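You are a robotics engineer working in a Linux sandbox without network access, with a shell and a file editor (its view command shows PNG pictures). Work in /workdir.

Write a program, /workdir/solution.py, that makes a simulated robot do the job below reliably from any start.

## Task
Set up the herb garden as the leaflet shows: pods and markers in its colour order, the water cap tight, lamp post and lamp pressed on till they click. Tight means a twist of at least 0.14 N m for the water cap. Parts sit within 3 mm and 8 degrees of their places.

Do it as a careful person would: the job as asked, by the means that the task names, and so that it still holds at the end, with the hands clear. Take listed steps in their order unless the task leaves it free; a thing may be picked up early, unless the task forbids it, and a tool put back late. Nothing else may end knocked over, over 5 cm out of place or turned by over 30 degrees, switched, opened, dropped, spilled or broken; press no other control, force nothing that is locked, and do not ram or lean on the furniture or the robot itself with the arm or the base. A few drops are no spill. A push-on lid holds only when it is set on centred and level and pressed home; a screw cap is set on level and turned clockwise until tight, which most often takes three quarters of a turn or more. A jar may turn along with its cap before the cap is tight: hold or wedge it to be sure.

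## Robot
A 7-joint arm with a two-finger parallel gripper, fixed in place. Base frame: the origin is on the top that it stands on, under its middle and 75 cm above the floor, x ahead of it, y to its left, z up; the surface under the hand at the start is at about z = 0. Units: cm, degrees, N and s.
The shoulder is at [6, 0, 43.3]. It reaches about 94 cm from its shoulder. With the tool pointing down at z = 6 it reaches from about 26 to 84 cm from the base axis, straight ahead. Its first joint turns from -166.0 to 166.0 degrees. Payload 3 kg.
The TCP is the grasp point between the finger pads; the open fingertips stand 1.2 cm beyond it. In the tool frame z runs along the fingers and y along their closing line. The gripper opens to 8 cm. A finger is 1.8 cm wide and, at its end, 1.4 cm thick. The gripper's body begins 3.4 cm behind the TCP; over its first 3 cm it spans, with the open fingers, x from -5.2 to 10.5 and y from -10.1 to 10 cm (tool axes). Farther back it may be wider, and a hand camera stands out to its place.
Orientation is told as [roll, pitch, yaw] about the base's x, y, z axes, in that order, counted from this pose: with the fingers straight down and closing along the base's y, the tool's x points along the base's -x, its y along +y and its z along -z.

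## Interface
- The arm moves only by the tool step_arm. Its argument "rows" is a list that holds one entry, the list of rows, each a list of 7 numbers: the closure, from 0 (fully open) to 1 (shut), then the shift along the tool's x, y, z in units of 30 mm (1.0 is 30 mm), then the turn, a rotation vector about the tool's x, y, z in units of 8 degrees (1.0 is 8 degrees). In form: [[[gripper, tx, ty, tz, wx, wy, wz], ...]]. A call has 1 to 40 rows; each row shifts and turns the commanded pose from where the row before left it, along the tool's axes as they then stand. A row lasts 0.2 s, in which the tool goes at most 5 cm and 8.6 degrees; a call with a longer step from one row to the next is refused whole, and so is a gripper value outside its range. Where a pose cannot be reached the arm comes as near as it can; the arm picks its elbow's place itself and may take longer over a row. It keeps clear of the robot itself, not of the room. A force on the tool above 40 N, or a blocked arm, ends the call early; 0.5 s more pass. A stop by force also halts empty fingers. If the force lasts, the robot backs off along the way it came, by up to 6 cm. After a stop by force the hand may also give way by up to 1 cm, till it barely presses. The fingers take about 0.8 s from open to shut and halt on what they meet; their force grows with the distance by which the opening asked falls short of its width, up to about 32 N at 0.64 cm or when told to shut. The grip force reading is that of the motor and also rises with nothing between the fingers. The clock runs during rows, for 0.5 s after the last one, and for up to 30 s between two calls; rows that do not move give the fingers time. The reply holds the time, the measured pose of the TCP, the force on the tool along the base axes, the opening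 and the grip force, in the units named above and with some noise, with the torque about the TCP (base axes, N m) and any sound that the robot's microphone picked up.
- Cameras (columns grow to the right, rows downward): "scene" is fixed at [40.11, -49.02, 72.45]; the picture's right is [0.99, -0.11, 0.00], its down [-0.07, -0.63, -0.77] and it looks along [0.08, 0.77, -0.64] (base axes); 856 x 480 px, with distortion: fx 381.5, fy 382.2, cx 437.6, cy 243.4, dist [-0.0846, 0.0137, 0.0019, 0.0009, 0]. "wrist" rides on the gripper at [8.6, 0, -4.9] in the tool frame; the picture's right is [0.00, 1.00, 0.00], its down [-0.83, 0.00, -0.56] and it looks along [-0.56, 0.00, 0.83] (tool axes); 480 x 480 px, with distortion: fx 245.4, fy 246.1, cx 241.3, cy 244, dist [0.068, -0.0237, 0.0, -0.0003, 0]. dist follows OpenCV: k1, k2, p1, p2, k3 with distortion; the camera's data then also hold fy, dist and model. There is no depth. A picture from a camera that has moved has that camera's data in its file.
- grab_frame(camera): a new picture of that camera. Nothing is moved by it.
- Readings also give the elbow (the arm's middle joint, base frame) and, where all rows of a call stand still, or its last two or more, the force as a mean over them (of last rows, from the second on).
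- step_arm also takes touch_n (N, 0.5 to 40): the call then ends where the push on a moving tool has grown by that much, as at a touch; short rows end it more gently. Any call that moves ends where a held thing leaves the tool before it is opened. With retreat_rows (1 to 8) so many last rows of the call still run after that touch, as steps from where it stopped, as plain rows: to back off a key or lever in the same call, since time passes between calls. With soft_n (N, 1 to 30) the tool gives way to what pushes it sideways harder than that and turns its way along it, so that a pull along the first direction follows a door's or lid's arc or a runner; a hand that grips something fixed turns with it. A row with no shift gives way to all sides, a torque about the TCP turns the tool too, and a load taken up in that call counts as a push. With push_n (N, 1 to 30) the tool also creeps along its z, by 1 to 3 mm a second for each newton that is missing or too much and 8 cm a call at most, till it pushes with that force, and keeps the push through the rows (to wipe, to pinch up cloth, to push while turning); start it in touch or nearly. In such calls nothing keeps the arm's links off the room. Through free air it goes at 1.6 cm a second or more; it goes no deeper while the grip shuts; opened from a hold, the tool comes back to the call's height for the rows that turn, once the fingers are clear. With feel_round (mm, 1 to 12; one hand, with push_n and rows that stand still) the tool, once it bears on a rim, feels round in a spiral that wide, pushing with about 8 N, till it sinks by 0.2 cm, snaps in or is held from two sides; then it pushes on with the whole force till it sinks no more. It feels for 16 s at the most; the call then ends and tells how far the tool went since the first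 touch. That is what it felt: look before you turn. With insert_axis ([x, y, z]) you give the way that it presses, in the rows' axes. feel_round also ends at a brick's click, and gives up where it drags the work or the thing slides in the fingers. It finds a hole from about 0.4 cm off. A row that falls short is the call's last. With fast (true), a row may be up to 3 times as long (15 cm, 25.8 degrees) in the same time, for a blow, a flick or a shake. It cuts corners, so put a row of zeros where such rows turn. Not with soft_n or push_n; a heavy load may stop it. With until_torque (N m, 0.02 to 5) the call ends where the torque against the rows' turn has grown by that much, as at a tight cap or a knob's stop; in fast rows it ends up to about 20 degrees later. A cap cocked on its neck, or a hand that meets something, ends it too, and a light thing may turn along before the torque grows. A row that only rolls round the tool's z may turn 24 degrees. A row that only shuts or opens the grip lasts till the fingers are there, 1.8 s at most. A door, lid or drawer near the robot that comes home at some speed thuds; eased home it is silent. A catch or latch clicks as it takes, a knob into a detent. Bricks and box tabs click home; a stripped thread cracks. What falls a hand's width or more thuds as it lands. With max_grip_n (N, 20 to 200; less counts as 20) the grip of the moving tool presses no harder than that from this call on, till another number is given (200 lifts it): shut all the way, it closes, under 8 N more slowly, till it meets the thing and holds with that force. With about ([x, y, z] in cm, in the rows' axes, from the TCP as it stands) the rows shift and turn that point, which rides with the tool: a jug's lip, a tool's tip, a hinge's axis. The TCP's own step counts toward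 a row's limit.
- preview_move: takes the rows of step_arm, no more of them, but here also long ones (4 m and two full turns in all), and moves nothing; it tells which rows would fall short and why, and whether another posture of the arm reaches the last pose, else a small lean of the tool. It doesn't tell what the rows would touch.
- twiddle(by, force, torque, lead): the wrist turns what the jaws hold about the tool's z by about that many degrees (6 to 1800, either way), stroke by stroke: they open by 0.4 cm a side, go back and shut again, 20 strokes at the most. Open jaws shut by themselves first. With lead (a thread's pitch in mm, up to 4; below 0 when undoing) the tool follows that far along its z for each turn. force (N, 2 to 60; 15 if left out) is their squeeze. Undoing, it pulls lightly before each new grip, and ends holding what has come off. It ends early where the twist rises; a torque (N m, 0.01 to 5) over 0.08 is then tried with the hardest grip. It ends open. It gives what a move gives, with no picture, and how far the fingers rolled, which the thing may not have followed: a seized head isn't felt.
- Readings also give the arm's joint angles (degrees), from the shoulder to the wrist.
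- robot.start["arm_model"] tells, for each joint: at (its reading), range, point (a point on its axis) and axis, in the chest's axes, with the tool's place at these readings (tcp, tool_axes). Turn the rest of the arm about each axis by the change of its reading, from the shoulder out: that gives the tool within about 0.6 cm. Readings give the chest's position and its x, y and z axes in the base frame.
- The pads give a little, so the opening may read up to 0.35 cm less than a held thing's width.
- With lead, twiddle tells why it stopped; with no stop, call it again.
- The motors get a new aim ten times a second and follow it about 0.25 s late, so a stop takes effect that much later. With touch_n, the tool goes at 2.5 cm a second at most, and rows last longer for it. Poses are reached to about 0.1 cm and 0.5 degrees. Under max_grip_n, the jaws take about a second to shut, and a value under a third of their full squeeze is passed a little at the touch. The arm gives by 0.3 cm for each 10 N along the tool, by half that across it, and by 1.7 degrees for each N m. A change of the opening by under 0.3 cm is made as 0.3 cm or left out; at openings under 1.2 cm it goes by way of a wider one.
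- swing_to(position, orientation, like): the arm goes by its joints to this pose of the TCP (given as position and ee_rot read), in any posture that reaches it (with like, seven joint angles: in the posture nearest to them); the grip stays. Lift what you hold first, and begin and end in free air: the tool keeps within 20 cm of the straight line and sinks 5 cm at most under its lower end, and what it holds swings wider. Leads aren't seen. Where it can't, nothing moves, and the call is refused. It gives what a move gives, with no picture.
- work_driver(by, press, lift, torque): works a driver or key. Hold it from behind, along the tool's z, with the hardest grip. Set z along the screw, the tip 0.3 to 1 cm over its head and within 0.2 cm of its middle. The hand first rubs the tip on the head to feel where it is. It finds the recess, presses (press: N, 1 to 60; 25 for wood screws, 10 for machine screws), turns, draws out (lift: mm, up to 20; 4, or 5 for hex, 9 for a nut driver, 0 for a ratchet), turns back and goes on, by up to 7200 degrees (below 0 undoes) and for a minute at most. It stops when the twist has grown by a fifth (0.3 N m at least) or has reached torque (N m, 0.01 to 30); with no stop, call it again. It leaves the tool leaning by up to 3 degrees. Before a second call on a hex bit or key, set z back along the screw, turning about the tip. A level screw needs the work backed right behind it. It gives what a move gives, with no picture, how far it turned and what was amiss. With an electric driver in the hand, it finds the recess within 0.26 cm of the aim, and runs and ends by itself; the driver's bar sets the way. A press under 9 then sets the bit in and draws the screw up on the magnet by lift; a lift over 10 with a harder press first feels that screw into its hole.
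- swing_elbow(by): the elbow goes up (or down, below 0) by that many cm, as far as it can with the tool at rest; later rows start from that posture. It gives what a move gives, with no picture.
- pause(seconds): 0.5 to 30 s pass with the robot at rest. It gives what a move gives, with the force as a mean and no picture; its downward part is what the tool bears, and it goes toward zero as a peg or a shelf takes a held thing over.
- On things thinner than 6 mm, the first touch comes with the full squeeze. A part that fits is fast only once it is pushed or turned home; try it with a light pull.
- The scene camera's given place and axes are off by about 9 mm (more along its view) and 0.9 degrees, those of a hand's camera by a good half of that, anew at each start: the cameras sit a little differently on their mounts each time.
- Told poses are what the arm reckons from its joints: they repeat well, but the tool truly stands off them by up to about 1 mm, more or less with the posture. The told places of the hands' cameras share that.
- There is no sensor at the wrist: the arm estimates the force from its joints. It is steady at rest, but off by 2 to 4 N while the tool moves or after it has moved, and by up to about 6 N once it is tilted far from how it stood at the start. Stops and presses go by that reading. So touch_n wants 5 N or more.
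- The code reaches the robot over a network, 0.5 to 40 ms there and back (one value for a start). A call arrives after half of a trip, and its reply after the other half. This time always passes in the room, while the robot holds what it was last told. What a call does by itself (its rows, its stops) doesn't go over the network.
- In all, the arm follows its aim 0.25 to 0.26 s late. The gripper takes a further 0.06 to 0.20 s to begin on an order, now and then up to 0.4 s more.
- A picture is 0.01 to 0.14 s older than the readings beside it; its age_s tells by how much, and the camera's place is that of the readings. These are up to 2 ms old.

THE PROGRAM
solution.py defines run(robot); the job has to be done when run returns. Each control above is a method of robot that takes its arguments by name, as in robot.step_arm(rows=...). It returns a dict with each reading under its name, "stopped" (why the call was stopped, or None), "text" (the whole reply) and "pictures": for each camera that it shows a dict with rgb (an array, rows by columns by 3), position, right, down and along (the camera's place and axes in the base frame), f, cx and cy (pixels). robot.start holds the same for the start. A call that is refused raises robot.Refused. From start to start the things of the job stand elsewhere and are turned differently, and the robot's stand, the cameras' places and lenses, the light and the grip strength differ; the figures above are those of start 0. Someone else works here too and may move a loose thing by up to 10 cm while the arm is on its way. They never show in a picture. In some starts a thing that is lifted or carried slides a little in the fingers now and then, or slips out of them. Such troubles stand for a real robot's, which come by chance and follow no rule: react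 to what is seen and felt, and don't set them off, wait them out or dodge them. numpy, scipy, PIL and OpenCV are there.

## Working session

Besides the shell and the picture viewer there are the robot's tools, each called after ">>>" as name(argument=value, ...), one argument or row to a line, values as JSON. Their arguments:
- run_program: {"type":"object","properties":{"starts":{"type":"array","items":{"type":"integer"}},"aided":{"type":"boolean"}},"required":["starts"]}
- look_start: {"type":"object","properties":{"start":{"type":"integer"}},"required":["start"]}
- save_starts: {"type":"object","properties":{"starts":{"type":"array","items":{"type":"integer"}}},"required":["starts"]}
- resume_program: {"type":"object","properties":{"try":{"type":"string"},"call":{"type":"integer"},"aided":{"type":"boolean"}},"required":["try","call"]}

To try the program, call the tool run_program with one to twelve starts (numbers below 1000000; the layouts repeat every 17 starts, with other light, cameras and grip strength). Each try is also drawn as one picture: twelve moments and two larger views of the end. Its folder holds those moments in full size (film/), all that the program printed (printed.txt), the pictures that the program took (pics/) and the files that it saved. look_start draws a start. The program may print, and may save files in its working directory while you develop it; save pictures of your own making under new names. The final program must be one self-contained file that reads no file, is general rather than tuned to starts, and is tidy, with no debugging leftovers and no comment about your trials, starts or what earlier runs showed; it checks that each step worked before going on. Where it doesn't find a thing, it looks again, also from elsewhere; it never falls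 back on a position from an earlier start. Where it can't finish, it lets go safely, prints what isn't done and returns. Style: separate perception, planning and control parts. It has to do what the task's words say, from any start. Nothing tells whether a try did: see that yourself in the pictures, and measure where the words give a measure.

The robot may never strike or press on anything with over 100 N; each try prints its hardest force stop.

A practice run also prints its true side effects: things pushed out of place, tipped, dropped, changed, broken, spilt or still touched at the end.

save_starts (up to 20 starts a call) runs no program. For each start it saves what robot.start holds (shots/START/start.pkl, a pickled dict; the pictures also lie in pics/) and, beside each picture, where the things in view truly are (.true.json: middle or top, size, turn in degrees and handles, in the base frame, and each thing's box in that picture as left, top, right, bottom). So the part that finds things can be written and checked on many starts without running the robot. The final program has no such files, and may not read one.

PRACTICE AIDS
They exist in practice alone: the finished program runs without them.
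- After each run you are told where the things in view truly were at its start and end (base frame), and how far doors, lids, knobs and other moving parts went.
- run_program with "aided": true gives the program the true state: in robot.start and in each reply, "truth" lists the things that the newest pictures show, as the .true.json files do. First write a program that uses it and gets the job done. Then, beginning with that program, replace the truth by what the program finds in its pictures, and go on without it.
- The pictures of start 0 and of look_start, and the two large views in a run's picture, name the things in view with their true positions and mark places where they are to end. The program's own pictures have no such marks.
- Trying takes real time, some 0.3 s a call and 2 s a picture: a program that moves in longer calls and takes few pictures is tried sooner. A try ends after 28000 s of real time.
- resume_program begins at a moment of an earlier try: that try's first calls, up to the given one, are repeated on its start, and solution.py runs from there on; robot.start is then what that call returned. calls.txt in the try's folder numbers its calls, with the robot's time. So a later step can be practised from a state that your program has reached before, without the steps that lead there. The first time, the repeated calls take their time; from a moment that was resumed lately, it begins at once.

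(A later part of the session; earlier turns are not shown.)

```bash
cd /workdir && cat src/40_perception.py
```

```text
# ======================================================================================
# Perception
# ======================================================================================

COARSE = 5          # pixels to a cell of a depth picture
PAD = 34
FINE = (0.5, 0.3, 0.2, 0.1)     # how far edges are looked for in the rounds of a fit
PLAIN = 18          # a part is in plain view when so many points of its outline are
CELL = 0.6          # the size of the cells in which the work space is searched
# For each colour: its hue, how far the hue may stray, and the least saturation and brightness.
HUES = {'red': (356, 14.5, 0.42, 0.2), 'orange': (19.5, 5.5, 0.66, 0.25), 'yellow': (50, 12, 0.52, 0.22),
        'green': (135, 35, 0.3, 0.1), 'blue': (226, 14, 0.3, 0.3), 'purple': (272, 22, 0.28, 0.16)}


def ramp(value, zero, one):
    return np.clip((value - zero) / (one - zero), 0, 1)


def sample(image, uv):
    """The image's values at the places uv (last axis: column, row)."""
    count = uv.size // 2
    grid = np.zeros((count // 1024 + 1, 1024, 2), np.float32)
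    grid.reshape(-1, 2)[:count] = uv.reshape(-1, 2)
    values = cv2.remap(image, grid, None, cv2.INTER_LINEAR, borderMode=cv2.BORDER_REPLICATE)
    return values.reshape(-1, *image.shape[2:])[:count].reshape(uv.shape[:-1] + image.shape[2:])


@dataclass
class Eye:
    """The hand's camera: how it sits on its mount, and the gains that take its colour cast out."""
    mount: Pose = field(default_factory=Pose)
    balance: np.ndarray = field(default_factory=lambda: np.ones(3, np.float32))


class View:
    """A picture of the hand's camera."""

    def __init__(self, eye, picture, tool, opening):
        self.eye, self.tool = eye, tool
        u, _, vt = np.linalg.svd(np.array([picture['right'], picture['down'], picture['along']], float).T)
        self.told = Pose(picture['position'], u @ vt)
        self.focal = np.array([picture['f'], picture.get('fy', picture['f'])], float)
        self.centre = np.array([picture['cx'], picture['cy']], float)
        self.distortion = np.array(picture.get('dist', np.zeros(5)), float)
        self.rgb = cv2.GaussianBlur(np.asarray(picture['rgb'], np.float32) / 255, (0, 0), 0.6)
        self.size = np.array(self.rgb.shape[1::-1])
        self.hand = Obstacles([s.placed(tool) for s in hand_solids(opening)])
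        self.tints = {}

    @property
    def camera(self):
        return self.told * self.eye.mount

    def project(self, points, camera=None):
        local = (camera or self.camera).inv()(points)
        flat = np.clip(local[..., :2] / np.maximum(local[..., 2:], 0.01), -1.3, 1.3)
        x, y = flat[..., 0], flat[..., 1]
        k1, k2, p1, p2, k3 = self.distortion
        r2 = x * x + y * y
        radial = 1 + r2 * (k1 + r2 * (k2 + r2 * k3))
        bent = np.stack([x * radial + 2 * p1 * x * y + p2 * (r2 + 2 * x * x),
                         y * radial + 2 * p2 * x * y + p1 * (r2 + 2 * y * y)], -1)
        return np.where(local[..., 2:] > 1, bent * self.focal + self.centre, -99.0)

    def frames(self, uv):
        return ((uv > 3) & (uv < self.size - 4)).all(-1)

    def sees(self, points, things, grow=0.12):
        eye = self.camera.p
        return (self.frames(self.project(points)) & (self.hand.entry(eye, points, 0.15) > 1).all(0)
                & (things.entry(eye, points, grow) > 1).all(0))

    def depths(self, things, grow):
        """A coarse picture of how far each ray goes before it meets one of the things."""
        grid = np.stack(np.meshgrid(*[np.arange(COARSE / 2, n, COARSE) for n in self.size]), -1)
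        matrix = np.array([[self.focal[0], 0, self.centre[0]], [0, self.focal[1], self.centre[1]], [0, 0, 1]])
        flat = cv2.undistortPoints(grid.reshape(-1, 1, 2), matrix, self.distortion)[:, 0]
        rays = self.camera(unit(np.c_[flat, np.ones(len(flat))]))
        return things.entry(self.camera.p, rays, grow).min(0, initial=999).reshape(grid.shape[:2])

    def tint(self, name):
        """How well each pixel agrees with a tint, from 0 to 1."""
        if name not in self.tints:
            self.tints[name] = tint_map(self.rgb * self.eye.balance, name).astype(np.float32)
        return self.tints[name]

    def slopes(self, name):
        """The gradient of a tint's picture."""
        if (name, 'slopes') not in self.tints:
            self.tints[name, 'slopes'] = np.dstack(np.gradient(cv2.GaussianBlur(self.tint(name), (0, 0), 0.8))[::-1])
        return self.tints[name, 'slopes']

    def outline(self, corners, pose, spacing=4.0):
        """Points on the outline of a convex body (in its frame), and the outward directions in the picture."""
        local = (self.camera.inv() * pose)(corners)
        flat = local[:, :2] / np.maximum(local[:, 2:], 0.5) * self.focal
        loop = cv2.convexHull(flat.astype(np.float32), returnPoints=False)[:, 0]
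        loop = np.r_[loop, loop[0]]
        length = np.r_[0, np.cumsum(np.linalg.norm(np.diff(flat[loop], axis=0), axis=1) + 1e-9)]
        count = int(np.clip(length[-1] / spacing, 8, 120))
        at = (np.arange(count) + 0.5) * length[-1] / count
        k = np.searchsorted(length, at) - 1
        a, b = corners[loop[k]], corners[loop[k + 1]]
        points = a + ((at - length[k]) / (length[k + 1] - length[k]))[:, None] * (b - a)
        tangent = unit(self.project(pose(points + 0.02 * unit(b - a))) - self.project(pose(points)))
        return points, tangent[:, ::-1] * [1, -1]

    def edges(self, uv, normals, tint, reach):
        """How far along each normal the likeliest edge of a patch of that tint lies, and how clear it is."""
        steps = np.arange(-np.ceil(reach) - 2.5, np.ceil(reach) + 2.6, 0.5)
        places = uv[:, None] + normals[:, None] * steps[:, None]
        colours, member = sample(self.rgb, places), sample(self.tint(tint), places)
        change = np.linalg.norm(colours[:, 5:-3] - colours[:, 3:-5], axis=2)
        level = (colours[:, 8:] + colours[:, :-8]).mean(2) / 2
        contrast = np.linalg.norm(colours[:, 7:-1] - colours[:, 1:-7], axis=2) / (level + 0.12)
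        polarity = 1.0 if tint == 'any' else ramp(member[:, :-8] - member[:, 8:], 0.0, 0.2)
        steps, clear = steps[5:-5], (ramp(contrast, 0.06, 0.3) * polarity)[:, 1:-1]
        before, here, after = change[:, :-2], change[:, 1:-1], change[:, 2:]
        clear *= (here >= before) & (here > after)
        rows, best = np.arange(len(uv)), (clear * here ** 0.5 * np.exp(-(steps / reach) ** 2)).argmax(1)
        before, here, after = before[rows, best], here[rows, best], after[rows, best]
        return steps[best] + 0.25 * np.clip((before - after) / np.minimum(before - 2 * here + after, -1e-9), -1, 1), clear[rows, best]


def tint_map(rgb, name):
    hue, saturation, value = np.moveaxis(cv2.cvtColor(rgb, cv2.COLOR_RGB2HSV), 2, 0)
    blueness = (rgb[..., 2] - rgb[..., 0]) / (value + 0.1)
    if name in HUES:
        middle, stray, vivid, bright = HUES[name]
        return (ramp(abs((hue - middle + 180) % 360 - 180), 1.2 * stray, 0.7 * stray)
                * ramp(saturation, vivid - 0.08, vivid + 0.08) * ramp(value, 0.6 * bright, 1.2 * bright))
    if name == 'black':
        return ramp(np.log(value + 0.04), np.log(0.42), np.log(0.09))
    if name == 'glass':
        return ramp(blueness, -0.35, 0.16) * ramp(value, 0.15, 0.5) * ramp(saturation * (blueness > 0), 0.5, 0.35)
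    if name == 'white':
        return ramp(value, 0.35, 0.75) * ramp(saturation + 0.2 * (blueness < 0), 0.5, 0.3)
    return 1 - np.sqrt(value) if name == 'any' else 1 - value


@dataclass
class Contour:
    """The visible part of one body's outline in one view."""
    view: View
    body: Body
    points: np.ndarray
    normals: np.ndarray


def contours_of(looks, pose, views, things, floor=-np.inf):
    found = []
    for view in views:
        if not view.frames(view.project(pose(looks.corners))).any():
            continue
        eye = pose.inv()(view.camera.p)
        for k, body in enumerate(looks.bodies):
            if not body.lying and abs(pose.R[2, 2]) < 0.7:
                continue
            points, normals = view.outline(body.corners, pose)
            keep = view.sees(pose(points), things) & looks.shows(k, eye, points) & (pose(points)[:, 2] > floor)
            if keep.sum() > 2:
                found.append(Contour(view, body, points[keep], normals[keep]))
    return found


def find_edges(contour, pose, reach):
    """The edges near a contour: their places in the picture, their offsets and how clear they are."""
    view, points = contour.view, pose(contour.points)
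    uv = view.project(points)
    pixels = np.clip(reach * view.focal[0] / np.linalg.norm(points.mean(0) - view.camera.p), 1.6, 25)
    offsets, clear = view.edges(uv, contour.normals, contour.body.tint, pixels)
    return uv + offsets[:, None] * contour.normals, offsets, clear, pixels


def fit(looks, views, things, model, count, reaches, floor=-np.inf):
    """Fits the outlines to the edges in the views. model(x) gives the pose and the camera's mount for
    count numbers x that are expected to be about 0, give or take 1. Returns the numbers."""
    x = np.zeros(count)
    eye = views[0].eye
    for reach in reaches:
        pose, eye.mount = model(x)
        trials = [model(x + 1e-3 * e) for e in np.eye(count)]
        errors, slopes, weights, scales = [], [], [], []
        for c in contours_of(looks, pose, views, things, floor):
            target, offsets, clear, pixels = find_edges(c, pose, reach)
            moved = np.array([c.view.project(p(c.points), c.view.told * mount) for p, mount in trials])
            slopes.append((((moved - target) * c.normals).sum(2) + offsets).T / 1e-3)
            errors.append(offsets)
            weights.append(clear * c.body.weight)
            scales.append(np.full(len(clear), 0.25 + pixels / 5))
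        if not errors:
            break
        errors, slopes, weights, scales = map(np.concatenate, (errors, slopes, weights, scales))
        step = np.zeros(count)
        for widen in (3, 2, 1, 1, 1):
            w = weights / (1 + ((errors - slopes @ step) / (widen * scales)) ** 2) / (2 * scales) ** 2
            step = np.linalg.solve(slopes.T * w @ slopes + np.eye(count), slopes.T * w @ errors - x)
        x += step
    eye.mount = model(x)[1]
    return x


@dataclass
class Match:
    """How well a thing at some pose agrees with the pictures."""
    share: float                # of its visible outline that lies on edges
    visible: float              # the number of points on that outline
    views: int                  # in how many views most of what is visible does so


def match_of(looks, pose, views, things, floor=-np.inf):
    hits, totals = np.zeros((2, len(views)))
    for c in contours_of(looks, pose, views, things, floor):
        _, offsets, clear, pixels = find_edges(c, pose, 0.1)
        hits[views.index(c.view)] += c.body.weight * (clear * ramp(abs(offsets) / pixels, 1.1, 0.5)).sum()
        totals[views.index(c.view)] += c.body.weight * len(clear)
    return Match(hits.sum() / (totals.sum() + 3), totals.sum(), int((hits > 0.4 * totals + 2).sum()))


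def shifted(pose, motion, centre):
    """The pose after a shift and a turn (six numbers) about a point."""
    return pose.turned(turn(motion[3:]), centre).moved(motion[:3])


def fit_trough(views, trough, things, reaches, with_mount):
    """The trough's pose from its openings; with views from many sides, the camera's mount as well."""
    mount = views[0].eye.mount
    spread = np.r_[1.0, 1.0, 0.01 if with_mount else 0.5, 0, 0, 2.0, np.repeat([0.5, 0.6], 3) * with_mount]

    def model(x):
        x = x * spread
        return shifted(trough, x[:6], trough.p), mount * Pose(x[6:9], turn(x[9:]))

    return model(fit(TROUGH_LOOKS, views, things, model, 12, reaches))[0]


def track_trough(views, trough, things):
    """The trough where it has slid to, and the match of its openings there."""
    mount, spread = views[0].eye.mount, np.array([0.4, 0.4, 0, 0, 0, 0.4])

    def model(x):
        return shifted(trough, x * spread, trough.p), mount

    pose = model(fit(TROUGH_LOOKS, views, things, model, 6, (0.6, 0.4, 0.2, 0.1)))[0]
    return pose, match_of(TROUGH_LOOKS, pose, views, things)


def find_trough(view):
    """Looks for the trough's row of holes in one view."""
    step, radius = 0.15, HOLE_RADIUS
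    xs, ys = np.arange(*AREA[0], step), np.arange(*AREA[1], step)
    plane = np.stack([*np.meshgrid(xs, ys), np.full((len(ys), len(xs)), BOARD_TOP + TROUGH_HEIGHT)], -1)
    uv = view.project(plane)
    grey = cv2.GaussianBlur(sample(view.rgb.mean(2), uv), (0, 0), 1.5)
    slope = np.array(np.gradient(grey))[::-1]
    slope *= view.frames(uv) / (np.linalg.norm(slope, axis=0) + 0.01)
    offset = np.array(np.meshgrid(*[np.arange(-18, 19) * step] * 2))
    rim = np.exp(-((np.hypot(*offset) - radius) / step) ** 2)
    roundness = sum(cv2.filter2D(s, -1, o / radius * rim / rim.sum()) for s, o in zip(slope, offset))
    peaks = (roundness > 0.55) & (roundness == cv2.dilate(roundness, np.ones((21, 21))))
    holes = plane[peaks][np.argsort(-roundness[peaks])[:8]]
    found = []
    for first, last in itertools.permutations(holes, 2):
        if abs(np.linalg.norm(first - last) / np.linalg.norm(HOLES[0] - HOLES[-1]) - 1) < 0.08:
            R = turn_onto(Y, first - last) if (first - last)[1] > 0 else turn_onto(-Y, first - last) @ about(2, 180)
            guess = Pose((first + last) / 2 - R @ (HOLES[0] + HOLES[-1]) / 2, R)
            pose = fit_trough([view], guess, Obstacles([]), (0.8, 0.5, 0.3, 0.2), False)
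            found.append((match_of(TROUGH_LOOKS, pose, [view], Obstacles([])).share, pose))
    support, pose = max(found, key=lambda f: f[0], default=(0, None))
    return Pose([*pose.p[:2], BOARD_TOP + TROUGH_HEIGHT], pose.R) if support > 0.72 else None


def balance_of(views, trough):
    """The gains that make the trough's top grey."""
    points = trough([(x, y, 0) for x in (-3.3, 2.8) for y in range(-10, 17, 2)])
    white = np.median(np.vstack([sample(v.rgb, v.project(points))[v.sees(points, Obstacles([]))] for v in views]), 0)
    return (white.mean() / white).astype(np.float32)


def read_leaflet(view, trough):
    """The colours in the leaflet's plan of the garden, beginning at the end that is far from the blue cap, or None."""
    step = 0.1
    ys, zs = np.arange(24, -24, -step), np.arange(22, 0, -step)
    face = np.stack([np.zeros((len(zs), len(ys))), *np.meshgrid(ys, zs)], -1)
    uv = view.project((trough * LEAFLET_FACE)(face))
    rgb = sample(view.rgb, uv)
    paper = cv2.medianBlur((rgb * 255).astype(np.uint8), 61).astype(np.float32) + 5
    hue, saturation, _ = np.moveaxis(cv2.cvtColor(cv2.GaussianBlur(rgb / paper, (0, 0), 2.5), cv2.COLOR_RGB2HSV), 2, 0)
    vivid = ramp(saturation, 0.12, 0.3) * view.frames(uv)
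    ink = {name: cv2.blur(ramp(abs((hue - HUES[name][0] + 180) % 360 - 180), 32, 16) * vivid, (9, 9))
           for name in COLOURS + ('blue',)}
    readings = []
    for pitch in np.arange(2.3, 3.2, 0.1) / step:
        row = {(name, k): np.roll(ink[name], (round(0.3 * pitch), round((4.05 - k) * pitch)), (0, 1))
               for name in COLOURS for k in range(4)}
        readings += [(np.minimum.reduce([ink['blue']] + [row[name, k] for k, name in enumerate(order)]).max(), order)
                     for order in itertools.permutations(COLOURS)]
    score, order = max(readings)
    return order if score > 0.3 and all(s < score / 2 for s, other in readings if other != order) else None


def floor_of(part):
    return part.pose.p[2] + part.depth + 0.1 if part.depth else -np.inf


def fit_part(part, views, things, reaches, spread=None, frame=None):
    """The part moved to where its outlines fit best, and the match there. The spread tells how far it may shift
    along and turn about the axes of the frame; without one it keeps resting as it does."""
    frame = frame or Pose(part.pose(part.looks.anchor))
    if spread is None:
        spread = (1, 1, 0, 0, 0, 0 if part.kind.round else 12) if part.standing else (1, 1, 0.1, 1, 1, 15)
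    free = np.diag(spread)[np.flatnonzero(spread)]
    mount = views[0].eye.mount

    def model(x):
        motion = x @ free
        return shifted(part.pose, np.r_[frame.R @ motion[:3], frame.R @ motion[3:]], frame.p), mount

    pose = model(fit(part.looks, views, things, model, len(free), reaches, floor_of(part)))[0]
    return replace(part, pose=pose), match_of(part.looks, pose, views, things, floor_of(part))


def sweep(part, views, things, reach, step=0.15):
    """The part slid over its top to where its outlines lie best on edges, and the share of them that then do."""
    line = np.arange(-int(reach / step), int(reach / step) + 1) * step
    shifts = np.stack(np.meshgrid(line, line), -1).reshape(-1, 2).astype(np.float32)
    score, total = np.zeros(len(shifts)), 8.0
    for c in contours_of(part.looks, part.pose, views, things, floor_of(part)):
        every = 1 + len(c.points) // 40
        points, normals = part.pose(c.points[::every]), c.normals[::every].astype(np.float32)
        uv = c.view.project(points)
        rates = np.array([(c.view.project(points + axis) - c.view.project(points - axis)).ravel() / 2 for axis in (X, Y)])
        slopes = sample(c.view.slopes(c.body.tint), uv + (shifts @ rates).reshape(len(shifts), -1, 2))
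        fall = -(slopes[..., 0] * normals[:, 0] + slopes[..., 1] * normals[:, 1])
        evidence = np.tanh(abs(fall) / 0.03) if c.body.tint == 'any' else np.tanh(np.maximum(fall, -0.02) / 0.07)
        score += every * c.body.weight * evidence.sum(1)
        total += every * c.body.weight * len(points)
    best = (score / total - 0.01 * (shifts ** 2).sum(1) / reach ** 2).argmax()
    return replace(part, pose=part.pose.moved(np.r_[shifts[best], 0])), score[best] / total


def align(part, views, things, reach):
    """As sweep, but the part may turn on its top as well."""
    best = sweep(part, views, things, reach)
    for angle in () if part.kind.round and part.standing else (16, 8, 4):
        part = best[0]
        turned = [replace(part, pose=part.pose.turned(about(2, a), part.middle)) for a in (angle, -angle)]
        best = max([best] + [sweep(t, views, things, 0.9) for t in turned], key=lambda f: f[1])
    return best


def refit(part, views, things):
    """The part where the views show it, near the place where it was, and the match there."""
    fitted, match = fit_part(part, views, things, FINE)
    if part.parked:
        shoulder = Pose(part.pose(part.depth * Z), turn_onto(part.pose.R[:, 2], Z) @ part.pose.R)
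        leaning = [replace(part, pose=shoulder * Pose(R=about(1, lean)) * Pose(-part.depth * Z)) for lean in (0, 18, -18, 28, -28)]
        fits = [fit_part(guess, views, things, FINE, (0.3, 0.3, 0.05, 0.5, 4 * (k > 0), 12), shoulder) for k, guess in enumerate(leaning)]
        return max(fits, key=lambda f: f[1].share + 0.15 * f[0].standing)
    if match.share < 0.55 and match.visible > PLAIN:
        farther, other = fit_part(sweep(part, views, things, 1.5)[0], views, things, FINE)
        if other.share > match.share + 0.15:
            return farther, other
    return fitted, match


def fit_held(part, view, things, suspect):
    """The part where the view shows it in the fingers, or None if it doesn't tell. Unless the part is
    suspected to have slid, it takes clear evidence to believe that it has."""
    closing, pivot = view.tool.R[:, 1], view.tool(PAD_MIDDLE * Z)
    level = Pose(pivot, turn_onto(Y, closing * [1, 1, 0] + 1e-6))
    near = (0.1, 0.03, 0.02, 0.2, 1.0, 0.2) if part.kind in (MARKER, CAP) else (0.01, 0.01, 0.01, 0.1, 0.2, 0.1)
    stayed, staying = fit_part(part, [view], things, FINE[1:], near, level)
    slides = [(0, 0), (0.5, 0), (1.0, 0)] + [(0, side * angle) for angle in (12, 26, 42) for side in (1, -1)]
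    guesses = [replace(part, pose=part.pose.moved(-drop * Z).turned(turn(angle * closing), pivot))
               for drop, angle in slides[:5 if staying.share > 0.4 else None]]
    slid, match = max((fit_part(guess, [view], things, FINE, (0.3, 0.03, 0.3, 0.5, 4, 0.5), level) for guess in guesses),
                      key=lambda f: f[1].share - 0.006 * part.pose.gap_to(f[0].pose)[1])
    print('         held: staying %.2f slid %.2f' % (staying.share, match.share), 'foot', slid.pose.p - part.pose.p, 'turn', view.tool.R.T @ turn_of(slid.pose.R @ part.pose.R.T), 'stayed', stayed.pose.p - part.pose.p) #dev
    convincing = max(staying.share + (0.15 if suspect else 0.33), 0.72 if part.kind is MARKER else 0.55)
    return slid if match.share > convincing else stayed if staying.share > 0.7 else None


@functools.lru_cache(None)
def rests_of(kind):
    """The ways in which a kind of part can rest with its anchor over the origin: the pose and the depth in a holder,
    points that then show the part's tint and points round them that don't."""
    looks = looks_of(kind, 'own')
    found = []
    for tilt, depth in [(tilt, 0.0) for tilt in kind.tilts] + [(0 * Y, kind.holder)] * (kind.holder > 0):
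        R = turn(tilt)
        standing = abs(R[2, 2]) > 0.99
        corners = looks.corners @ R.T
        pose = Pose(-(R @ looks.anchor) * [1, 1, 0] - (corners[:, 2].min() - 0.2 * (kind is MARKER and standing)) * Z, R)
        bodies = [b for b in looks.bodies if b.tint == looks.tint or not standing and b.tint == 'any']
        bodies = bodies[:1] if kind is DOME and standing else bodies
        corners = pose(np.vstack([b.corners for b in bodies]))
        points = np.random.default_rng(0).uniform(corners.min(0) - 1.5, corners.max(0) + 1.5, (20000, 3))
        points = points[points[:, 2] > depth]
        distance = Obstacles([b.solid.placed(pose) for b in bodies]).distance(points)
        inner = points[distance < 0.15 + 0.3 * distance.min()][:40]
        outer = points[(abs(distance - 1.0) < 0.2) & (points[:, 2] > inner[:, 2].mean())][:40]
        turns = [0] if standing and kind.round else range(0, 180 if standing else 360, 6 if kind in (LAMP, POST) else 15)
        found += [(Pose(R=about(2, yaw)) * pose, depth, inner @ about(2, yaw).T, outer @ about(2, yaw).T) for yaw in turns]
    return found


class Search:
    """Finds parts in views from several sides. Each cell of the space gets the share of the views in which it
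    shows a tint; where these fit the shape of a resting part, the part's outlines are fitted to the pictures."""

    def __init__(self, views, area=AREA):
        self.views = views
        self.low = np.r_[area[:, 0], 0.3]
        axes = [np.arange(a, b, CELL) for a, b in zip(self.low, np.r_[area[:, 1], 19.0])]
        cells = np.stack(np.meshgrid(*axes, indexing='ij'), -1)
        self.shape, cells = cells.shape[:3], cells.reshape(-1, 3)
        self.sights = []
        for view in views:
            uv = view.project(cells)
            inside = np.flatnonzero(view.frames(uv))
            column, row = (uv[inside] // COARSE).astype(int).T
            self.sights.append((inside, uv[inside].astype(np.float32), row * (view.size[0] // COARSE) + column,
                                np.linalg.norm(cells[inside] - view.camera.p, axis=1).astype(np.float32)))

    def votes(self, tint, scene):
        tints = {'white', 'glass'} if tint in ('white', 'glass') else {tint}
        alike = [s for part in scene.parts for s in part.solids() if any(b.tint in tints for b in part.looks.bodies)]
        alike += [s.placed(scene.trough) for s in [LEAFLET] + TROUGH_SOLIDS * (tint in ('white', 'glass'))]
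        alike += STAND * (tint in ('black', 'white', 'glass'))
        things, alike = scene.obstacles(), Obstacles(alike)
        total, count = np.zeros((2, np.prod(self.shape)), np.float32)
        for view, (inside, uv, ray, distance) in zip(self.views, self.sights):
            depth = np.minimum(view.depths(things, 0.0), view.depths(view.hand, 0.25))
            depth[view.depths(alike, 0.3) < depth + 0.5] = 0
            seen = distance < depth.ravel()[ray]
            total[inside] += seen * sample(ramp(view.tint(tint), 0.45, 0.8), uv)
            count[inside] += seen
        return (total / (count + 0.5)).reshape(self.shape)

    def guesses(self, kind, colour, scene):
        """Poses in which the part may rest, the likeliest first; a few for each spot."""
        looks = looks_of(kind, colour)
        votes = self.votes(looks.tint, scene)
        columns = np.argwhere(votes.max(2) > 0.4)
        xy = self.low[:2] + CELL * columns
        votes = np.pad(votes, PAD)
        strides = np.array(votes.strides) // votes.itemsize
        found = []
        for level, valid in scene.levels(xy, 0.6):
            places, base = xy[valid], (columns[valid] + PAD) @ strides[:2] + PAD * strides[2]
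            for pose, depth, *points in rests_of(kind) if valid.any() else []:
                if depth and level != BOARD_TOP:
                    continue
                inner, outer = [votes.take(base[:, None] + np.rint((p + (level - self.low[2]) * Z) / CELL).astype(int) @ strides)
                                for p in points]
                score = inner.mean(1) - 0.6 * outer.mean(1)
                found += [(score[k], places[k], level, pose, depth) for k in np.argsort(-score)[:250] if score[k] > 0.1]
        middles, spots = np.zeros((0, 2)), []
        for score, place, level, pose, depth in sorted(found, key=lambda f: -f[0]):
            middle = place + pose(kind.height / 2 * Z)[:2]
            near = np.flatnonzero(np.hypot(*(middles - middle).T) < 2.6)
            if not len(near):
                middles, near = np.vstack([middles, middle]), [len(spots)]
                spots.append({})
            rivals = spots[near[0]].setdefault((level, round(pose.R[2, 2], 1), round(pose.R[2, 1], 1)), [])
            if len(rivals) < (1 if abs(pose.R[2, 2]) > 0.99 and kind.round else 8):
                if all((pose.R * other.pose.R).sum() < 2.88 for _, other in rivals):
                    rivals.append((score, Part(kind, pose.moved(np.r_[place, level]), colour, depth)))
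        spots = [sorted(sum(spot.values(), []), key=lambda f: -f[0]) for spot in spots]
        return [[part for score, part in spot if score > 0.35 * spot[0][0]] for spot in spots]

    def best_rest(self, guesses, things):
        """Of the guesses for one spot the one that fits best, and its match."""
        swept = sorted((sweep(guess, self.views, things, 2.2) for guess in guesses), key=lambda f: -f[1])
        rivals = [part for part, score in swept[:4] if score > max(0.25, swept[0][1] - 0.2)]
        fits = [fit_part(align(part, self.views, things, 0.6)[0], self.views, things, FINE) for part in rivals]
        if DEBUG: print('      ', guesses[0], guesses[0].middle, [(round(f[1], 2), round(angle_between(f[0].pose.R[:, 2], Z))) for f in swept[:5]], [(round(f[1].share, 2), f[1].views, round(angle_between(f[0].pose.R[:, 2], Z))) for f in fits]) #dev
        fits += [fit_part(replace(part, pose=part.pose.turned(about(2, 180), part.middle)), self.views, things, FINE)
                 for part, _ in fits if part.kind is DOME and not part.standing]
        return max(fits, key=lambda f: f[1].share + 0.1 * f[0].upright, default=(None, Match(0, 0, 0)))

    def find(self, kind, colour, count, scene):
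        """Up to so many parts of a kind that are not yet in the scene."""
        things, found = scene.obstacles(), []
        for guesses in self.guesses(kind, colour, scene)[:count + 6]:
            if any(np.linalg.norm(guesses[0].middle - part.middle) < 3 for part, _ in found):
                continue
            part, match = self.best_rest(guesses, things)
            if match.share > 0.4 and match.views > 1 and things.distance(part.middle) > -0.3:
                found.append((replace(part, sure=part.upright and match.share > 0.62), match.share + 0.15 * part.upright))
            if sum(part.sure for part, _ in found) >= count:
                break
        best = []
        for part, _ in sorted(found, key=lambda f: -f[1]):
            if len(best) < count and all(np.linalg.norm(part.middle - other.middle) > 3 for other in best):
                best.append(part)
        return best
```

```bash
cd /workdir && cat src/50_planning.py
```

```text
# ======================================================================================
# Planning
# ======================================================================================

HAND_MARGIN, FINGER_MARGIN, ARM_MARGIN, SWING_MARGIN = 0.3, 0.15, 1.0, 1.3
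WEDGE = 10.0        # how far the hand rolls to get a finger in between two markers
JOINT_WEIGHT = np.array([1.0, 1.0, 1.0, 1.0, 0.7, 0.7, 0.4])


@dataclass
class Grasp:
    pose: Pose                  # the tool in the part's frame
    width: float
    opening: float
    merit: float = 0.0


@dataclass
class Access:
    """A way of the tool from free air down to a pose, and the postures in which the arm can go it."""
    way: list                   # in free air, just clear of the part, at the part
    postures: np.ndarray
    goal: Pose                  # the part's pose when the tool is at the way's end
    tight: np.ndarray = None    # the side of the part, if any, at which a finger has to wedge itself in


@dataclass
class Transfer:
    grasp: Grasp
    pick: Access
    place: Access
    score: float


@functools.lru_cache(None)
def fingers(opening):
    return Cloud(finger_skin(opening), cell=1.3)


def contact_points(solid, heading):
    """Where the two pads meet a solid when they close along its y turned by heading; and the width."""
    across, along, _ = abs(about(2, heading).T @ solid.half) if not solid.round else (0, solid.half[0], 0)
    side = np.array([(x, along, z) for x in spaced(-across, across, 0.15) for z in spaced(-solid.half[2], solid.half[2], 0.1)])
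    side = side @ about(2, heading).T
    return solid.pose(side), solid.pose(side * [-1, -1, 1]), 2 * along


def contact_patch(side, p, R):
    """The extent and the area of the contact that lies well inside the pad, for each TCP place p."""
    local = (side - p[:, None]) @ R
    x, z = local[..., 0], local[..., 2]
    on_pad = (abs(x) < 0.78) & (abs(z - PAD_MIDDLE) < PAD_HALF - 0.08)
    extent = [np.where(on_pad, v, -9).max(1) - np.where(on_pad, v, 9).min(1) for v in (x, z)]
    return np.where(on_pad.any(1), np.hypot(*extent), 0), 0.015 * on_pad.sum(1)


@functools.lru_cache(None)
def grasps_of(kind):
    """The ways to hold a kind of part. Round parts may be held from any side; one side is listed."""
    body = Obstacles(kind.solids)
    found = []
    for heading, solid in itertools.product([0] if kind.round else range(0, 360, 90), [kind.solids[k] for k in kind.holds]):
        left, right, width = contact_points(solid, heading)
        top = solid.pose.p[2] + solid.half[2]
        reach = max(solid.half[0 if heading % 180 == 0 else 1] + 0.6, 1.04)
        step = 0.21 if reach < 1.1 else 0.3
        sideways = [-0.4, 0, 0.4] if kind.round else spaced(-reach, reach, step)
        heights = top + np.r_[np.arange(0.8, -0.6, -step), np.arange(-0.8, -min(3.0, 2 * solid.half[2]), -0.6)]
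        p = np.array([(u, 0, h) for u in sideways for h in heights]) @ about(2, heading).T
        for pitch in kind.pitches:
            R = about(2, heading) @ about(1, pitch) @ DOWN
            span, area = np.minimum(contact_patch(left, p, R), contact_patch(right, p, R))
            off_middle = np.hypot(*(p + PAD_MIDDLE * R[:, 2])[:, :2].T)
            merit = np.minimum(span, 1.3) - 4 * np.exp(-span / 0.35) - 0.5 * off_middle - off_middle ** 2 / 4 - abs(pitch) / 50
            merit -= 0 if solid.round else 4 * np.exp(-area / 0.22)
            usable = np.flatnonzero(span > 0.25)
            axes = np.broadcast_to(R, (len(usable), 3, 3))
            free = body.clearance(HAND, p[usable], axes, 1.0) > 0.6
            free &= body.clearance(fingers(round(width + 0.4, 1)), p[usable], axes, 0.3) > 0.1
            found += [Grasp(Pose(p[k], R), width, round(width + 2 * kind.spare, 1), merit[k]) for k in usable[free]]
    for side, rise in itertools.product((90, -90), (0.0, 0.5)) if kind is POD else ():
        end_to_end = Pose((PAD_MIDDLE + rise, 0, kind.height / 2), about(0, side) @ about(1, 90) @ DOWN)
        found.append(Grasp(end_to_end, kind.height, FULL_OPENING, -2 - rise))
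    return found


def ease_of(obstacles, p, R, opening):
    """A score for how freely the hand stands at each pose; minus infinity where it does not fit."""
    ease = np.full(len(p), -np.inf)
    body = body_room(p, R)
    k = np.flatnonzero(body > 0)
    tips = obstacles.clearance(fingers(opening), p[k], R[k], 1.0)
    k, tips = k[tips > FINGER_MARGIN], tips[tips > FINGER_MARGIN]
    hand = obstacles.clearance(HAND, p[k], R[k], 2.5)
    ease[k] = np.where(hand > HAND_MARGIN, -6 * np.exp(-hand / 0.7) - 6 * np.exp(-tips / 0.2)
                       - 2 * np.exp(-body[k] / 0.3), -np.inf)
    return ease


def posture_cost(q):
    """Postures near joint limits, with a lying upper arm or a twisted elbow cost more."""
    return (100 * np.exp(-joint_room(q) / 6) + 0.5 * np.maximum(abs(q[:, 2]) - 45, 0) + 10 * np.maximum(q[:, 3] - 160, 0)
            + 1.5 * np.maximum(-q[:, 1] - 25, 0) + 25 * np.exp(-(q[:, 1] / 4) ** 2))


def arm_room(obstacles, q):
    """The clearance of the arm's links from the room and from the hand's camera."""
    centres, radii = arm_balls(q)
    R, elbow, _, tcp = link_frames(q)
    camera = tcp + R[6] @ (CAMERA.p - Z)
    own = (np.linalg.norm(centres - camera[:, None], axis=2) - radii - 2.0).min(1)
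    return np.minimum.reduce([(obstacles.distance(centres) - radii).min(1), own, obstacles.distance(elbow) - 8])


def bearable(q):
    return (joint_room(q) > 3) & (q[..., 1] > -60) & (abs(q[..., 2]) < 125)


def swingable(q):
    return bearable(q) & (q[..., 3] < 164.5)


def strain_of(p, R):
    """For each pose and each family of postures, the cost of the easiest one; infinite if there is none."""
    q, index = solve_postures(p, R, 6.0)
    keep = bearable(q) & (family_of(q) >= 0)
    q, index = q[keep], index[keep]
    strain = np.full((len(p), 3), np.inf)
    np.minimum.at(strain, (index, family_of(q)), posture_cost(q))
    return strain / 50 + [0, 0.4, 0.4]


def sound_postures(obstacles, tool, step=4.0):
    q = postures(tool, step)
    q = q[swingable(q)]
    return q[arm_room(obstacles, q) > ARM_MARGIN] if len(q) else q


def free_postures(obstacles, tool):
    """The postures in which the open hand can stand at a pose well clear of all things."""
    at = stacked([tool])
    room = min(body_room(*at)[0], *(obstacles.clearance(cloud, *at, 3.0)[0] for cloud in (HAND, fingers(FULL_OPENING))))
    return sound_postures(obstacles, tool) if room > SWING_MARGIN else np.zeros((0, 7))


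def viewpoints(place, height):
    """For each of several sides, poses from which the hand's camera looks at a place; the better ones first."""
    bearing = np.degrees(np.arctan2(place[1] - SHOULDER[1], place[0] - SHOULDER[0]))
    for side in (0, 80, -80, 150, 40, -40):
        poses = []
        for rise, pitch in itertools.product((0, 5, 11, 18), (5, 25, 42)):
            R = tool_pose(place, bearing + side, pitch).R
            sight = R @ about(1, -24) @ Z
            poses.append(Pose(place + sight * (height + rise) / sight[2] - R @ CAMERA.p, R))
        yield poses


def along(way, step, turn_step):
    """The poses along a way, with no longer steps than given."""
    poses = [way[0]]
    for a, b in zip(way, way[1:]):
        shift, angle = a.gap_to(b)
        count = int(np.ceil(max(shift / step, angle / turn_step, 1e-6)))
        poses += [a.toward(b, (k + 1) / count) for k in range(count)]
    return poses


def followers(obstacles, way):
    """The postures at a way's first pose from which the arm can follow it with little self-motion."""
    poses = along(way, 2.0, 8.0)
    first = q = sound_postures(obstacles, poses[0], 3.0)
    for pose in poses[1:]:
        every = postures(pose, 1.0)
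        if not len(q) or not len(every):
            return first[:0]
        change = np.linalg.norm(every - q[:, None], axis=2)
        q = every[change.argmin(1)]
        keep = (change.min(1) < 22) & (joint_room(q) > 2.5) & (arm_room(obstacles, q) > ARM_MARGIN)
        first, q = first[keep], q[keep]
    return first


def wedge_roll(tight):
    return turn(WEDGE * np.cross(tight, Z))


def with_roll(way, tight):
    """A way down to a part, with the roll of the hand that a tight side calls for."""
    return way if tight is None else way[:-1] + [way[-1].moved(0.5 * Z).turned(wedge_roll(tight)), way[-1]]


def leading_edge(tool, opening, marker, tight):
    """The lowest point of the pad (tool frame) that goes into the gap beside a marker."""
    y = np.sign(tool.R[:, 1] @ tight) * opening / 2
    pad = np.array([(x, y, z) for x in spaced(-0.9, 0.9, 0.05) for z in spaced(PAD_MIDDLE - PAD_HALF, TIP, 0.05)])
    local = (marker.pose.inv() * tool)(pad)
    return pad[(local[:, 2] + 99 * (abs(local[:, 0]) > MARKER.solids[1].half[0])).argmin()]


def find_access(obstacles, tool, opening, kind, part_pose, depth, family, tight):
    """A way between a pose at a part and free air, for the open hand and for the hand with the part."""
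    held = tool.inv() * part_pose
    drawn = tool.moved(max(depth + 0.6, 2.0) * Z)
    itself = Obstacles([s.placed(part_pose) for s in kind.solids])
    outward = unit((tool.p - SHOULDER) * [1, 1, 0])
    at = stacked([tool])
    hand_limit = min(0.8 * obstacles.clearance(HAND, *at, 1.0)[0], 0.7)
    finger_limit = min(0.8 * obstacles.clearance(fingers(opening), *at, 1.0)[0], 0.4)
    rise = max(7.6 - (drawn.p - tool.p)[2], 2.0)
    legs = [Z, unit(Z + 0.5 * outward), unit(Z - tool.R[:, 2]), unit(Z + outward), unit(Z + 0.6 * Y), unit(Z - 0.6 * Y)]
    upright = turn_of(turn_onto(tool.R[:, 2], -Z))
    rightings = (0, 0.8) if 10 < np.linalg.norm(upright) < 35 else (0,)
    found = []
    for righting, length, leg in itertools.product(rightings, (rise, rise + 4, rise / 2), legs):
        way = [drawn.moved(length * leg).turned(turn(righting * upright)), drawn, tool]
        if not (family_of(sound_postures(obstacles, way[0])) == family).any():
            continue
        poses = along(with_roll(way, tight), 0.5, 3.0)
        p, R = stacked(poses)
        upper = along(way[:2], 0.5, 3.0)
        carried = stacked([t * held for t in upper])
        if min(itself.clearance(cloud, *stacked(upper), 0.5).min() for cloud in (HAND, fingers(opening))) < 0.2:
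            continue
        hand, tips = obstacles.clearance(HAND, p, R, 2.0), obstacles.clearance(fingers(opening), p, R, 2.0)
        load = obstacles.clearance(kind.cloud, *carried, 2.0)
        body = body_room(p, R)
        if (body.min() > 0 and hand.min() > hand_limit and tips.min() > finger_limit
                and load.min() > np.clip(load[-1] - 0.05, -0.3, 0.25) and min(hand[0], tips[0], load[0], body[0]) > SWING_MARGIN):
            q = followers(obstacles, with_roll(way, tight))
            q = q[family_of(q) == family]
            if len(q):
                found.append((posture_cost(q).min() + 3 * len(found), Access(way, q, part_pose, tight)))
                if found[-1][0] < 45 or len(found) > 4:
                    break
    return min(found, key=lambda f: f[0], default=(0, None))[1]


class Site:
    """The poses of the tool at a part, with a score for each grasp, each family of postures and each side.
    All sides but the first cost the handicap."""

    def __init__(self, obstacles, kind, goals, depth, grasps, banned, tight=None, handicap=0.0):
        self.obstacles, self.kind, self.depth, self.grasps, self.tight = obstacles, kind, depth, grasps, tight
        self.part_poses, self.banned = [side for goal in goals for side in sides_of(kind, goal)], banned
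        self.scores = np.zeros((len(grasps), 3, len(self.part_poses)))
        self.handicaps = handicap * (np.arange(len(self.part_poses)) > 0)
        self.rated = np.zeros(len(grasps), bool)
        self.accesses = {}

    def best(self):
        return self.scores.max(2)

    def rate(self, indices):
        indices = indices[~self.rated[indices]]
        self.rated[indices] = True
        openings = np.array([self.grasps[k].opening for k in indices])
        sp, sR = stacked(self.part_poses)
        for opening in set(openings):
            ks = indices[openings == opening]
            gp, gR = stacked([self.grasps[k].pose for k in ks])
            p, R = np.einsum('sij,gj->gsi', sR, gp) + sp, sR[None] @ gR[:, None]
            p, R = p.reshape(-1, 3), R.reshape(-1, 3, 3)
            ease = ease_of(self.obstacles, p, R, opening)
            if self.tight is not None:
                ease = np.minimum(ease, ease_of(self.obstacles, p + 0.5 * Z, wedge_roll(self.tight) @ R, opening))
            scores = np.repeat((ease - awkwardness(p, R, self.banned))[:, None], 3, 1)
            fit = np.isfinite(scores[:, 0])
            scores[fit] -= strain_of(p[fit] + max(self.depth + 2.0, 5.0) * Z, R[fit])
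            self.scores[ks] = scores.reshape(len(ks), -1, 3).transpose(0, 2, 1) - self.handicaps

    def access(self, k, family):
        """The access for a grasp from its best side; if there is none, that side and its like are marked down."""
        side = self.scores[k, family].argmax()
        if (k, family, side) not in self.accesses:
            grasp, pose = self.grasps[k], self.part_poses[side]
            self.accesses[k, family, side] = find_access(self.obstacles, pose * grasp.pose, grasp.opening,
                                                         self.kind, pose, self.depth, family, self.tight)
        if self.accesses[k, family, side] is None:
            alike = [j for j, g in enumerate(self.grasps) if np.array_equal(g.pose.R, self.grasps[k].pose.R)]
            self.scores[alike, family, side] -= 1.0
            self.scores[k, family, side] = -np.inf
        return self.accesses[k, family, side]

    def best_access(self, families):
        """The best access with the first grasp, in one of the families of postures."""
        self.rate(np.array([0]))
        for _ in range(30):
            scores = np.where(np.isin(np.arange(3), families), self.best()[0], -np.inf)
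            access = np.isfinite(scores).any() and self.access(0, scores.argmax())
            if access is not None:
                return access or None
        return None


def awkwardness(p, R, banned):
    """The arm is most at ease with the camera toward its base, and away from poses that it has failed at."""
    inward = unit((SHOULDER - p) * [1, 1, 0])
    near = [(np.linalg.norm(p - t.p, axis=1) < 2) & ((R * t.R).sum((1, 2)) > 2.95) for t in banned]
    return 0.3 * (1 - (R[:, :, 0] * inward).sum(1)) + 3 * np.sum(near, axis=0)


def sides_of(kind, pose):
    if not kind.round:
        return [pose]
    if pose.R[2, 2] > 0.7 or pose.R[2, 2] < -0.7:
        return [pose * Pose(R=about(2, a)) for a in range(0, 360, 10)]
    level = unit(np.cross(Z, pose.R[:, 2]))
    pose = Pose(pose.p, np.c_[np.cross(level, pose.R[:, 2]), level, pose.R[:, 2]])
    return [pose * Pose(R=about(2, a + b)) for a in (0, 180) for b in (0, -10, 10)]


def plan_transfer(scene, move, worst, banned):
    """The best grasp with which a part can be taken and set down at one of the goals.
    A weak grip counts twice if the part is to go into its seat."""
    part = move.part
    kind, obstacles = part.kind, scene.obstacles(without=part)
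    neighbours = scene.neighbours(part)
    if len(neighbours) > 1:
        return None
    tight = unit(neighbours[0].middle - part.middle) if neighbours else None
    spread = replace(scene, parts=[replace(p, pose=p.pose.moved(0.9 * tight)) if p in neighbours else p for p in scene.parts])
    grasps = grasps_of(kind)
    if neighbours:
        grasps = [replace(g, opening=round(g.width + 0.5, 1)) for g in grasps if abs(g.pose.R[1, 1]) > 0.9]
    merits = np.array([g.merit + min(g.merit, 0) * bool(move.seat) for g in grasps])
    poses = [part.pose * Pose(R=about(2, skew)) for skew in ((0, 5, -5) if part.racked else (0,))]
    pick = Site(spread.obstacles(without=part), kind, poses, part.depth, grasps, banned, tight, 0.5 * part.racked)
    place = Site(obstacles, kind, move.goals, move.lead, grasps, banned)
    failures = 0
    while failures < 60:
        by_family = merits[:, None] + pick.best() + place.best()
        totals = by_family.max(1)
        order = np.argsort(-totals)
        k = order[0]
        if totals[k] <= worst:
            break
        unrated = next((site for site in (pick, place) if not site.rated[k]), None)
        if unrated:
            hopeful = order[(totals[order] > worst) & (pick.rated[order] == (unrated is place)) & ~unrated.rated[order]]
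            unrated.rate(hopeful[:max(4, 300 // len(unrated.part_poses))])
            continue
        family = by_family[k].argmax()
        way_in = pick.access(k, family)
        way_out = way_in and place.access(k, family)
        if way_out:
            return Transfer(grasps[k], way_in, way_out, totals[k])
        failures += 1
    return None


def stations(scene, part, lying):
    """Where a part can be set down, upright or lying, to be taken anew; and how deep it then stands."""
    if lying:
        return free_spots(scene, part, turn(part.kind.tilts[part.kind.holder == 0])), 0.0
    if not part.kind.holder:
        return free_spots(scene, part, np.eye(3)), 0.0
    neck = scene.trough(NECK)
    if part.kind is not MARKER or any(np.linalg.norm(other.middle - neck) < 3 for other in scene.parts if other is not part):
        return [], 0.0
    return [scene.trough * Pose(NECK - 1.65 * Z, about(2, yaw)) for yaw in range(0, 360, 15)], 1.65


def free_spots(scene, part, tilt):
    """Poses of a part with that tilt on the freest spots of the board."""
    kind = part.kind
    turns = [tilt] if kind.round and abs(tilt[2, 2]) > 0.99 else [about(2, yaw) @ tilt for yaw in range(0, 360, 45)]
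    others = Obstacles([s for s in scene.fixed() if s.pose.p[2] + s.half[2] > BOARD_TOP + 0.5]
                       + [s for other in scene.parts if other is not part for s in other.solids()])
    inner = BOARD.half[:2] - 5
    grid = np.stack(np.meshgrid(*[np.arange(-h, h, 1.5) for h in inner], [BOARD.half[2] + 2]), -1).reshape(-1, 3)
    spots = (scene.trough * BOARD.pose)(grid)
    merit = np.minimum(others.distance(spots), 11) - 0.2 * abs(off_axis(spots) - 42) - 0.02 * np.linalg.norm(spots - part.middle, axis=1)
    goals = []
    for _ in range(2):
        spot = spots[merit.argmax()]
        merit[np.linalg.norm(spots - spot, axis=1) < 7] = -99
        for R in turns:
            skin = kind.cloud.points.reshape(-1, 3) @ R.T
            pose = Pose(np.r_[spot[:2] - (R @ Z)[:2] * kind.height / 2, BOARD_TOP - skin[:, 2].min()], R)
            ends = (scene.trough * BOARD.pose).inv()(pose.p + skin)
            if others.clearance(kind.cloud, *stacked([pose]), 2.0)[0] > 1.5 and (abs(ends[:, :2]) < BOARD.half[:2] + 3).all():
                goals.append(pose)
    return goals


@dataclass
class Move:
    """What is to be done with a part next: it goes to its seat or, without one, to a station."""
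    part: Part
    goals: list
    lead: float
    seat: Seat = None
    transfer: Transfer = None


def plan_move(scene, seats, banned):
    """The next move toward filling one of the seats."""
    def room(part):
        others = Obstacles([s for other in scene.loose() if other is not part for s in other.solids()])
        return np.sort(others.distances(part.middle)[:, 0])[:3].clip(0, 8).sum()

    def straight(part):
        seat = next(s for s in seats if s.colour == part.colour)
        return Move(part, [seat.pose * Pose(R=about(2, yaw)) for yaw in part.facings], seat.lead, seat)

    def parking(part, lying):
        return Move(part, *stations(scene, part, lying)), -16

    parts = [part for part in scene.loose() if any((s.kind, s.colour) == (part.kind, part.colour) for s in seats)]
    parts.sort(key=lambda part: (not part.upright, -room(part)))
    in_the_way = [other for other in scene.loose() if other not in parts and other.kind.round
                  and any(np.linalg.norm(other.middle - part.middle) < 13 for part in parts)]
    in_the_way.sort(key=lambda other: min(np.linalg.norm(other.middle - part.middle) for part in parts))
    fresh = [other for other in in_the_way if not other.parkings]
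    options = itertools.chain(
        ((straight(part), -6.5) for part in parts if part.upright),
        (parking(part, part.pose.R[2, 2] < -0.7) for part in parts if part.parkings < (1 if part.upright else 6)),
        ((straight(part), -25) for part in parts),
        (parking(other, lying) for other in fresh for lying in (False, True)),
        (parking(part, True) for part in parts if part.kind.round and not part.parkings or not part.upright and part.parkings < 3))
    for move, worst in options:
        move.transfer = move.goals and plan_transfer(scene, move, worst, banned)
        print('      option', move.part, 'seat' if move.seat else 'station', len(move.goals), move.transfer and round(move.transfer.score, 1)) #dev
        if move.transfer:
            return move
    return None


def gentle_stops(a, b):
    """The ends of the pieces into which a swing is cut so that a load hardly sways in any."""
    share = np.linspace(0, 1, 9)[:, None]
    for count in range(1, 6):
        stops = np.linspace(a, b, count + 1)
        ups = [link_frames(s + share * (t - s))[0][6][:, 2] for s, t in zip(stops, stops[1:])]
        if all((up * unit(up[0] + share * (up[-1] - up[0]))).sum(1).min() > np.cos(np.radians(6.5)) for up in ups):
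            break
    return list(stops[1:])


class Router:
    """Finds swings of the arm that keep the hand, its load and the links off all things."""

    def __init__(self, obstacles, opening, load=None):
        self.obstacles = obstacles
        self.clouds = [HAND, fingers(opening)] + ([load] if load else [])
        self.loaded = load is not None
        self.random = np.random.default_rng(0)
        self.refused = []

    def room(self, q):
        R, _, _, p = link_frames(q)
        room = np.minimum(arm_room(self.obstacles, q), body_room(p, R[6]) + SWING_MARGIN)
        for cloud in self.clouds:
            if room.min() > 0:
                room = np.minimum(room, self.obstacles.clearance(cloud, p, R[6], 3.5))
        return room

    def is_free(self, a, b):
        """Whether the swing from a to b is short and keeps more clearance the farther it is from its ends."""
        travel = abs(b - a) @ [0.9, 0.9, 0.7, 0.7, 0.4, 0.4, 0.25]
        share = np.linspace(0, 1, int(travel / 2.0) + 3)
        q = a + share[:, None] * (b - a)
        p = link_frames(q)[3]
        if (np.linalg.norm(p - p[0] - share[:, None] * (p[-1] - p[0]), axis=1).max() > 14
                or p[:, 2].min() < min(p[0, 2], p[-1, 2]) - 3):
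            return False
        if len(q) > 12 and self.room(q[3:-3:6]).min() < 0.3:
            return False
        room = self.room(q)
        needed = np.minimum.reduce([np.full(len(q), SWING_MARGIN), room[0] - 0.2 + 0.1 * share * travel,
                                    room[-1] - 0.2 + 0.1 * (1 - share) * travel])
        return bool((room >= needed).all() and room.min() > 0)

    def via(self, a, b):
        """A random posture in free air, more or less between two others."""
        share = self.random.uniform(-0.1, 1.1)
        middle = a + np.clip(share, 0, 1) * (b - a)
        tool = tool_at(middle)
        if self.random.random() < 0.3:
            q = middle + self.random.normal(0, 15, 7)
        else:
            shift = self.random.normal(0, 3, 3) + self.random.uniform(0, 14) * Z
            shift += self.random.uniform(0, 1) * max(34 - off_axis(tool.p), 0) * unit((tool.p - SHOULDER) * [1, 1, 0])
            upright = turn(self.random.uniform(0, 0.8) * turn_of(turn_onto(tool.R[:, 2], -Z)))
            options = postures(tool.moved(shift).turned(upright), 6.0)
            options = options[swingable(options)]
            if not len(options):
                return None
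            q = options[(abs(options - middle) @ JOINT_WEIGHT + posture_cost(options)).argmin()]
        sound = swingable(q) and q[3] < 161 and all(abs(q - other).max() >= 8 for other in self.refused)
        if self.loaded and family_of(a) == family_of(b) != family_of(q):
            return None
        return q if sound and self.room(q[None])[0] > 2 * SWING_MARGIN else None

    def route(self, start, goals):
        """Postures that lead from the start to one of the goals, or None."""
        for q in self.refused:
            goals = goals[abs(goals - q).max(1) >= 8]
        if not len(goals):
            return None
        goals = goals[np.argsort(abs(goals - start) @ JOINT_WEIGHT * 0.3 + posture_cost(goals))]
        distinct = [goals[0]]
        for q in goals:
            if len(distinct) < 3 and abs(q - np.array(distinct)).max(1).min() > 35:
                distinct.append(q)
        for goal in distinct:
            if self.is_free(start, goal):
                return self.stops([start, goal])
            trees = [[start]], [[goal]]
            for _ in range(70):
                q = self.via(start, goal)
                if q is None:
                    continue
                links = []
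                for tree in trees:
                    near = sorted(tree, key=lambda path: abs(path[-1] - q) @ JOINT_WEIGHT + 40 * len(path))[:2]
                    links.append(next((path for path in near if self.is_free(path[-1], q)), None))
                    if links[-1]:
                        tree.append(links[-1] + [q])
                if all(links):
                    return self.stops(links[0] + [q] + links[1][::-1])
        return None

    def stops(self, path):
        for k in range(len(path) - 2, 0, -1):
            if len(path) > 3 and self.is_free(path[k - 1], path[k + 1]):
                path = path[:k] + path[k + 1:]
        return [q for a, b in zip(path, path[1:]) for q in (gentle_stops(a, b) if self.loaded else [b])]
```

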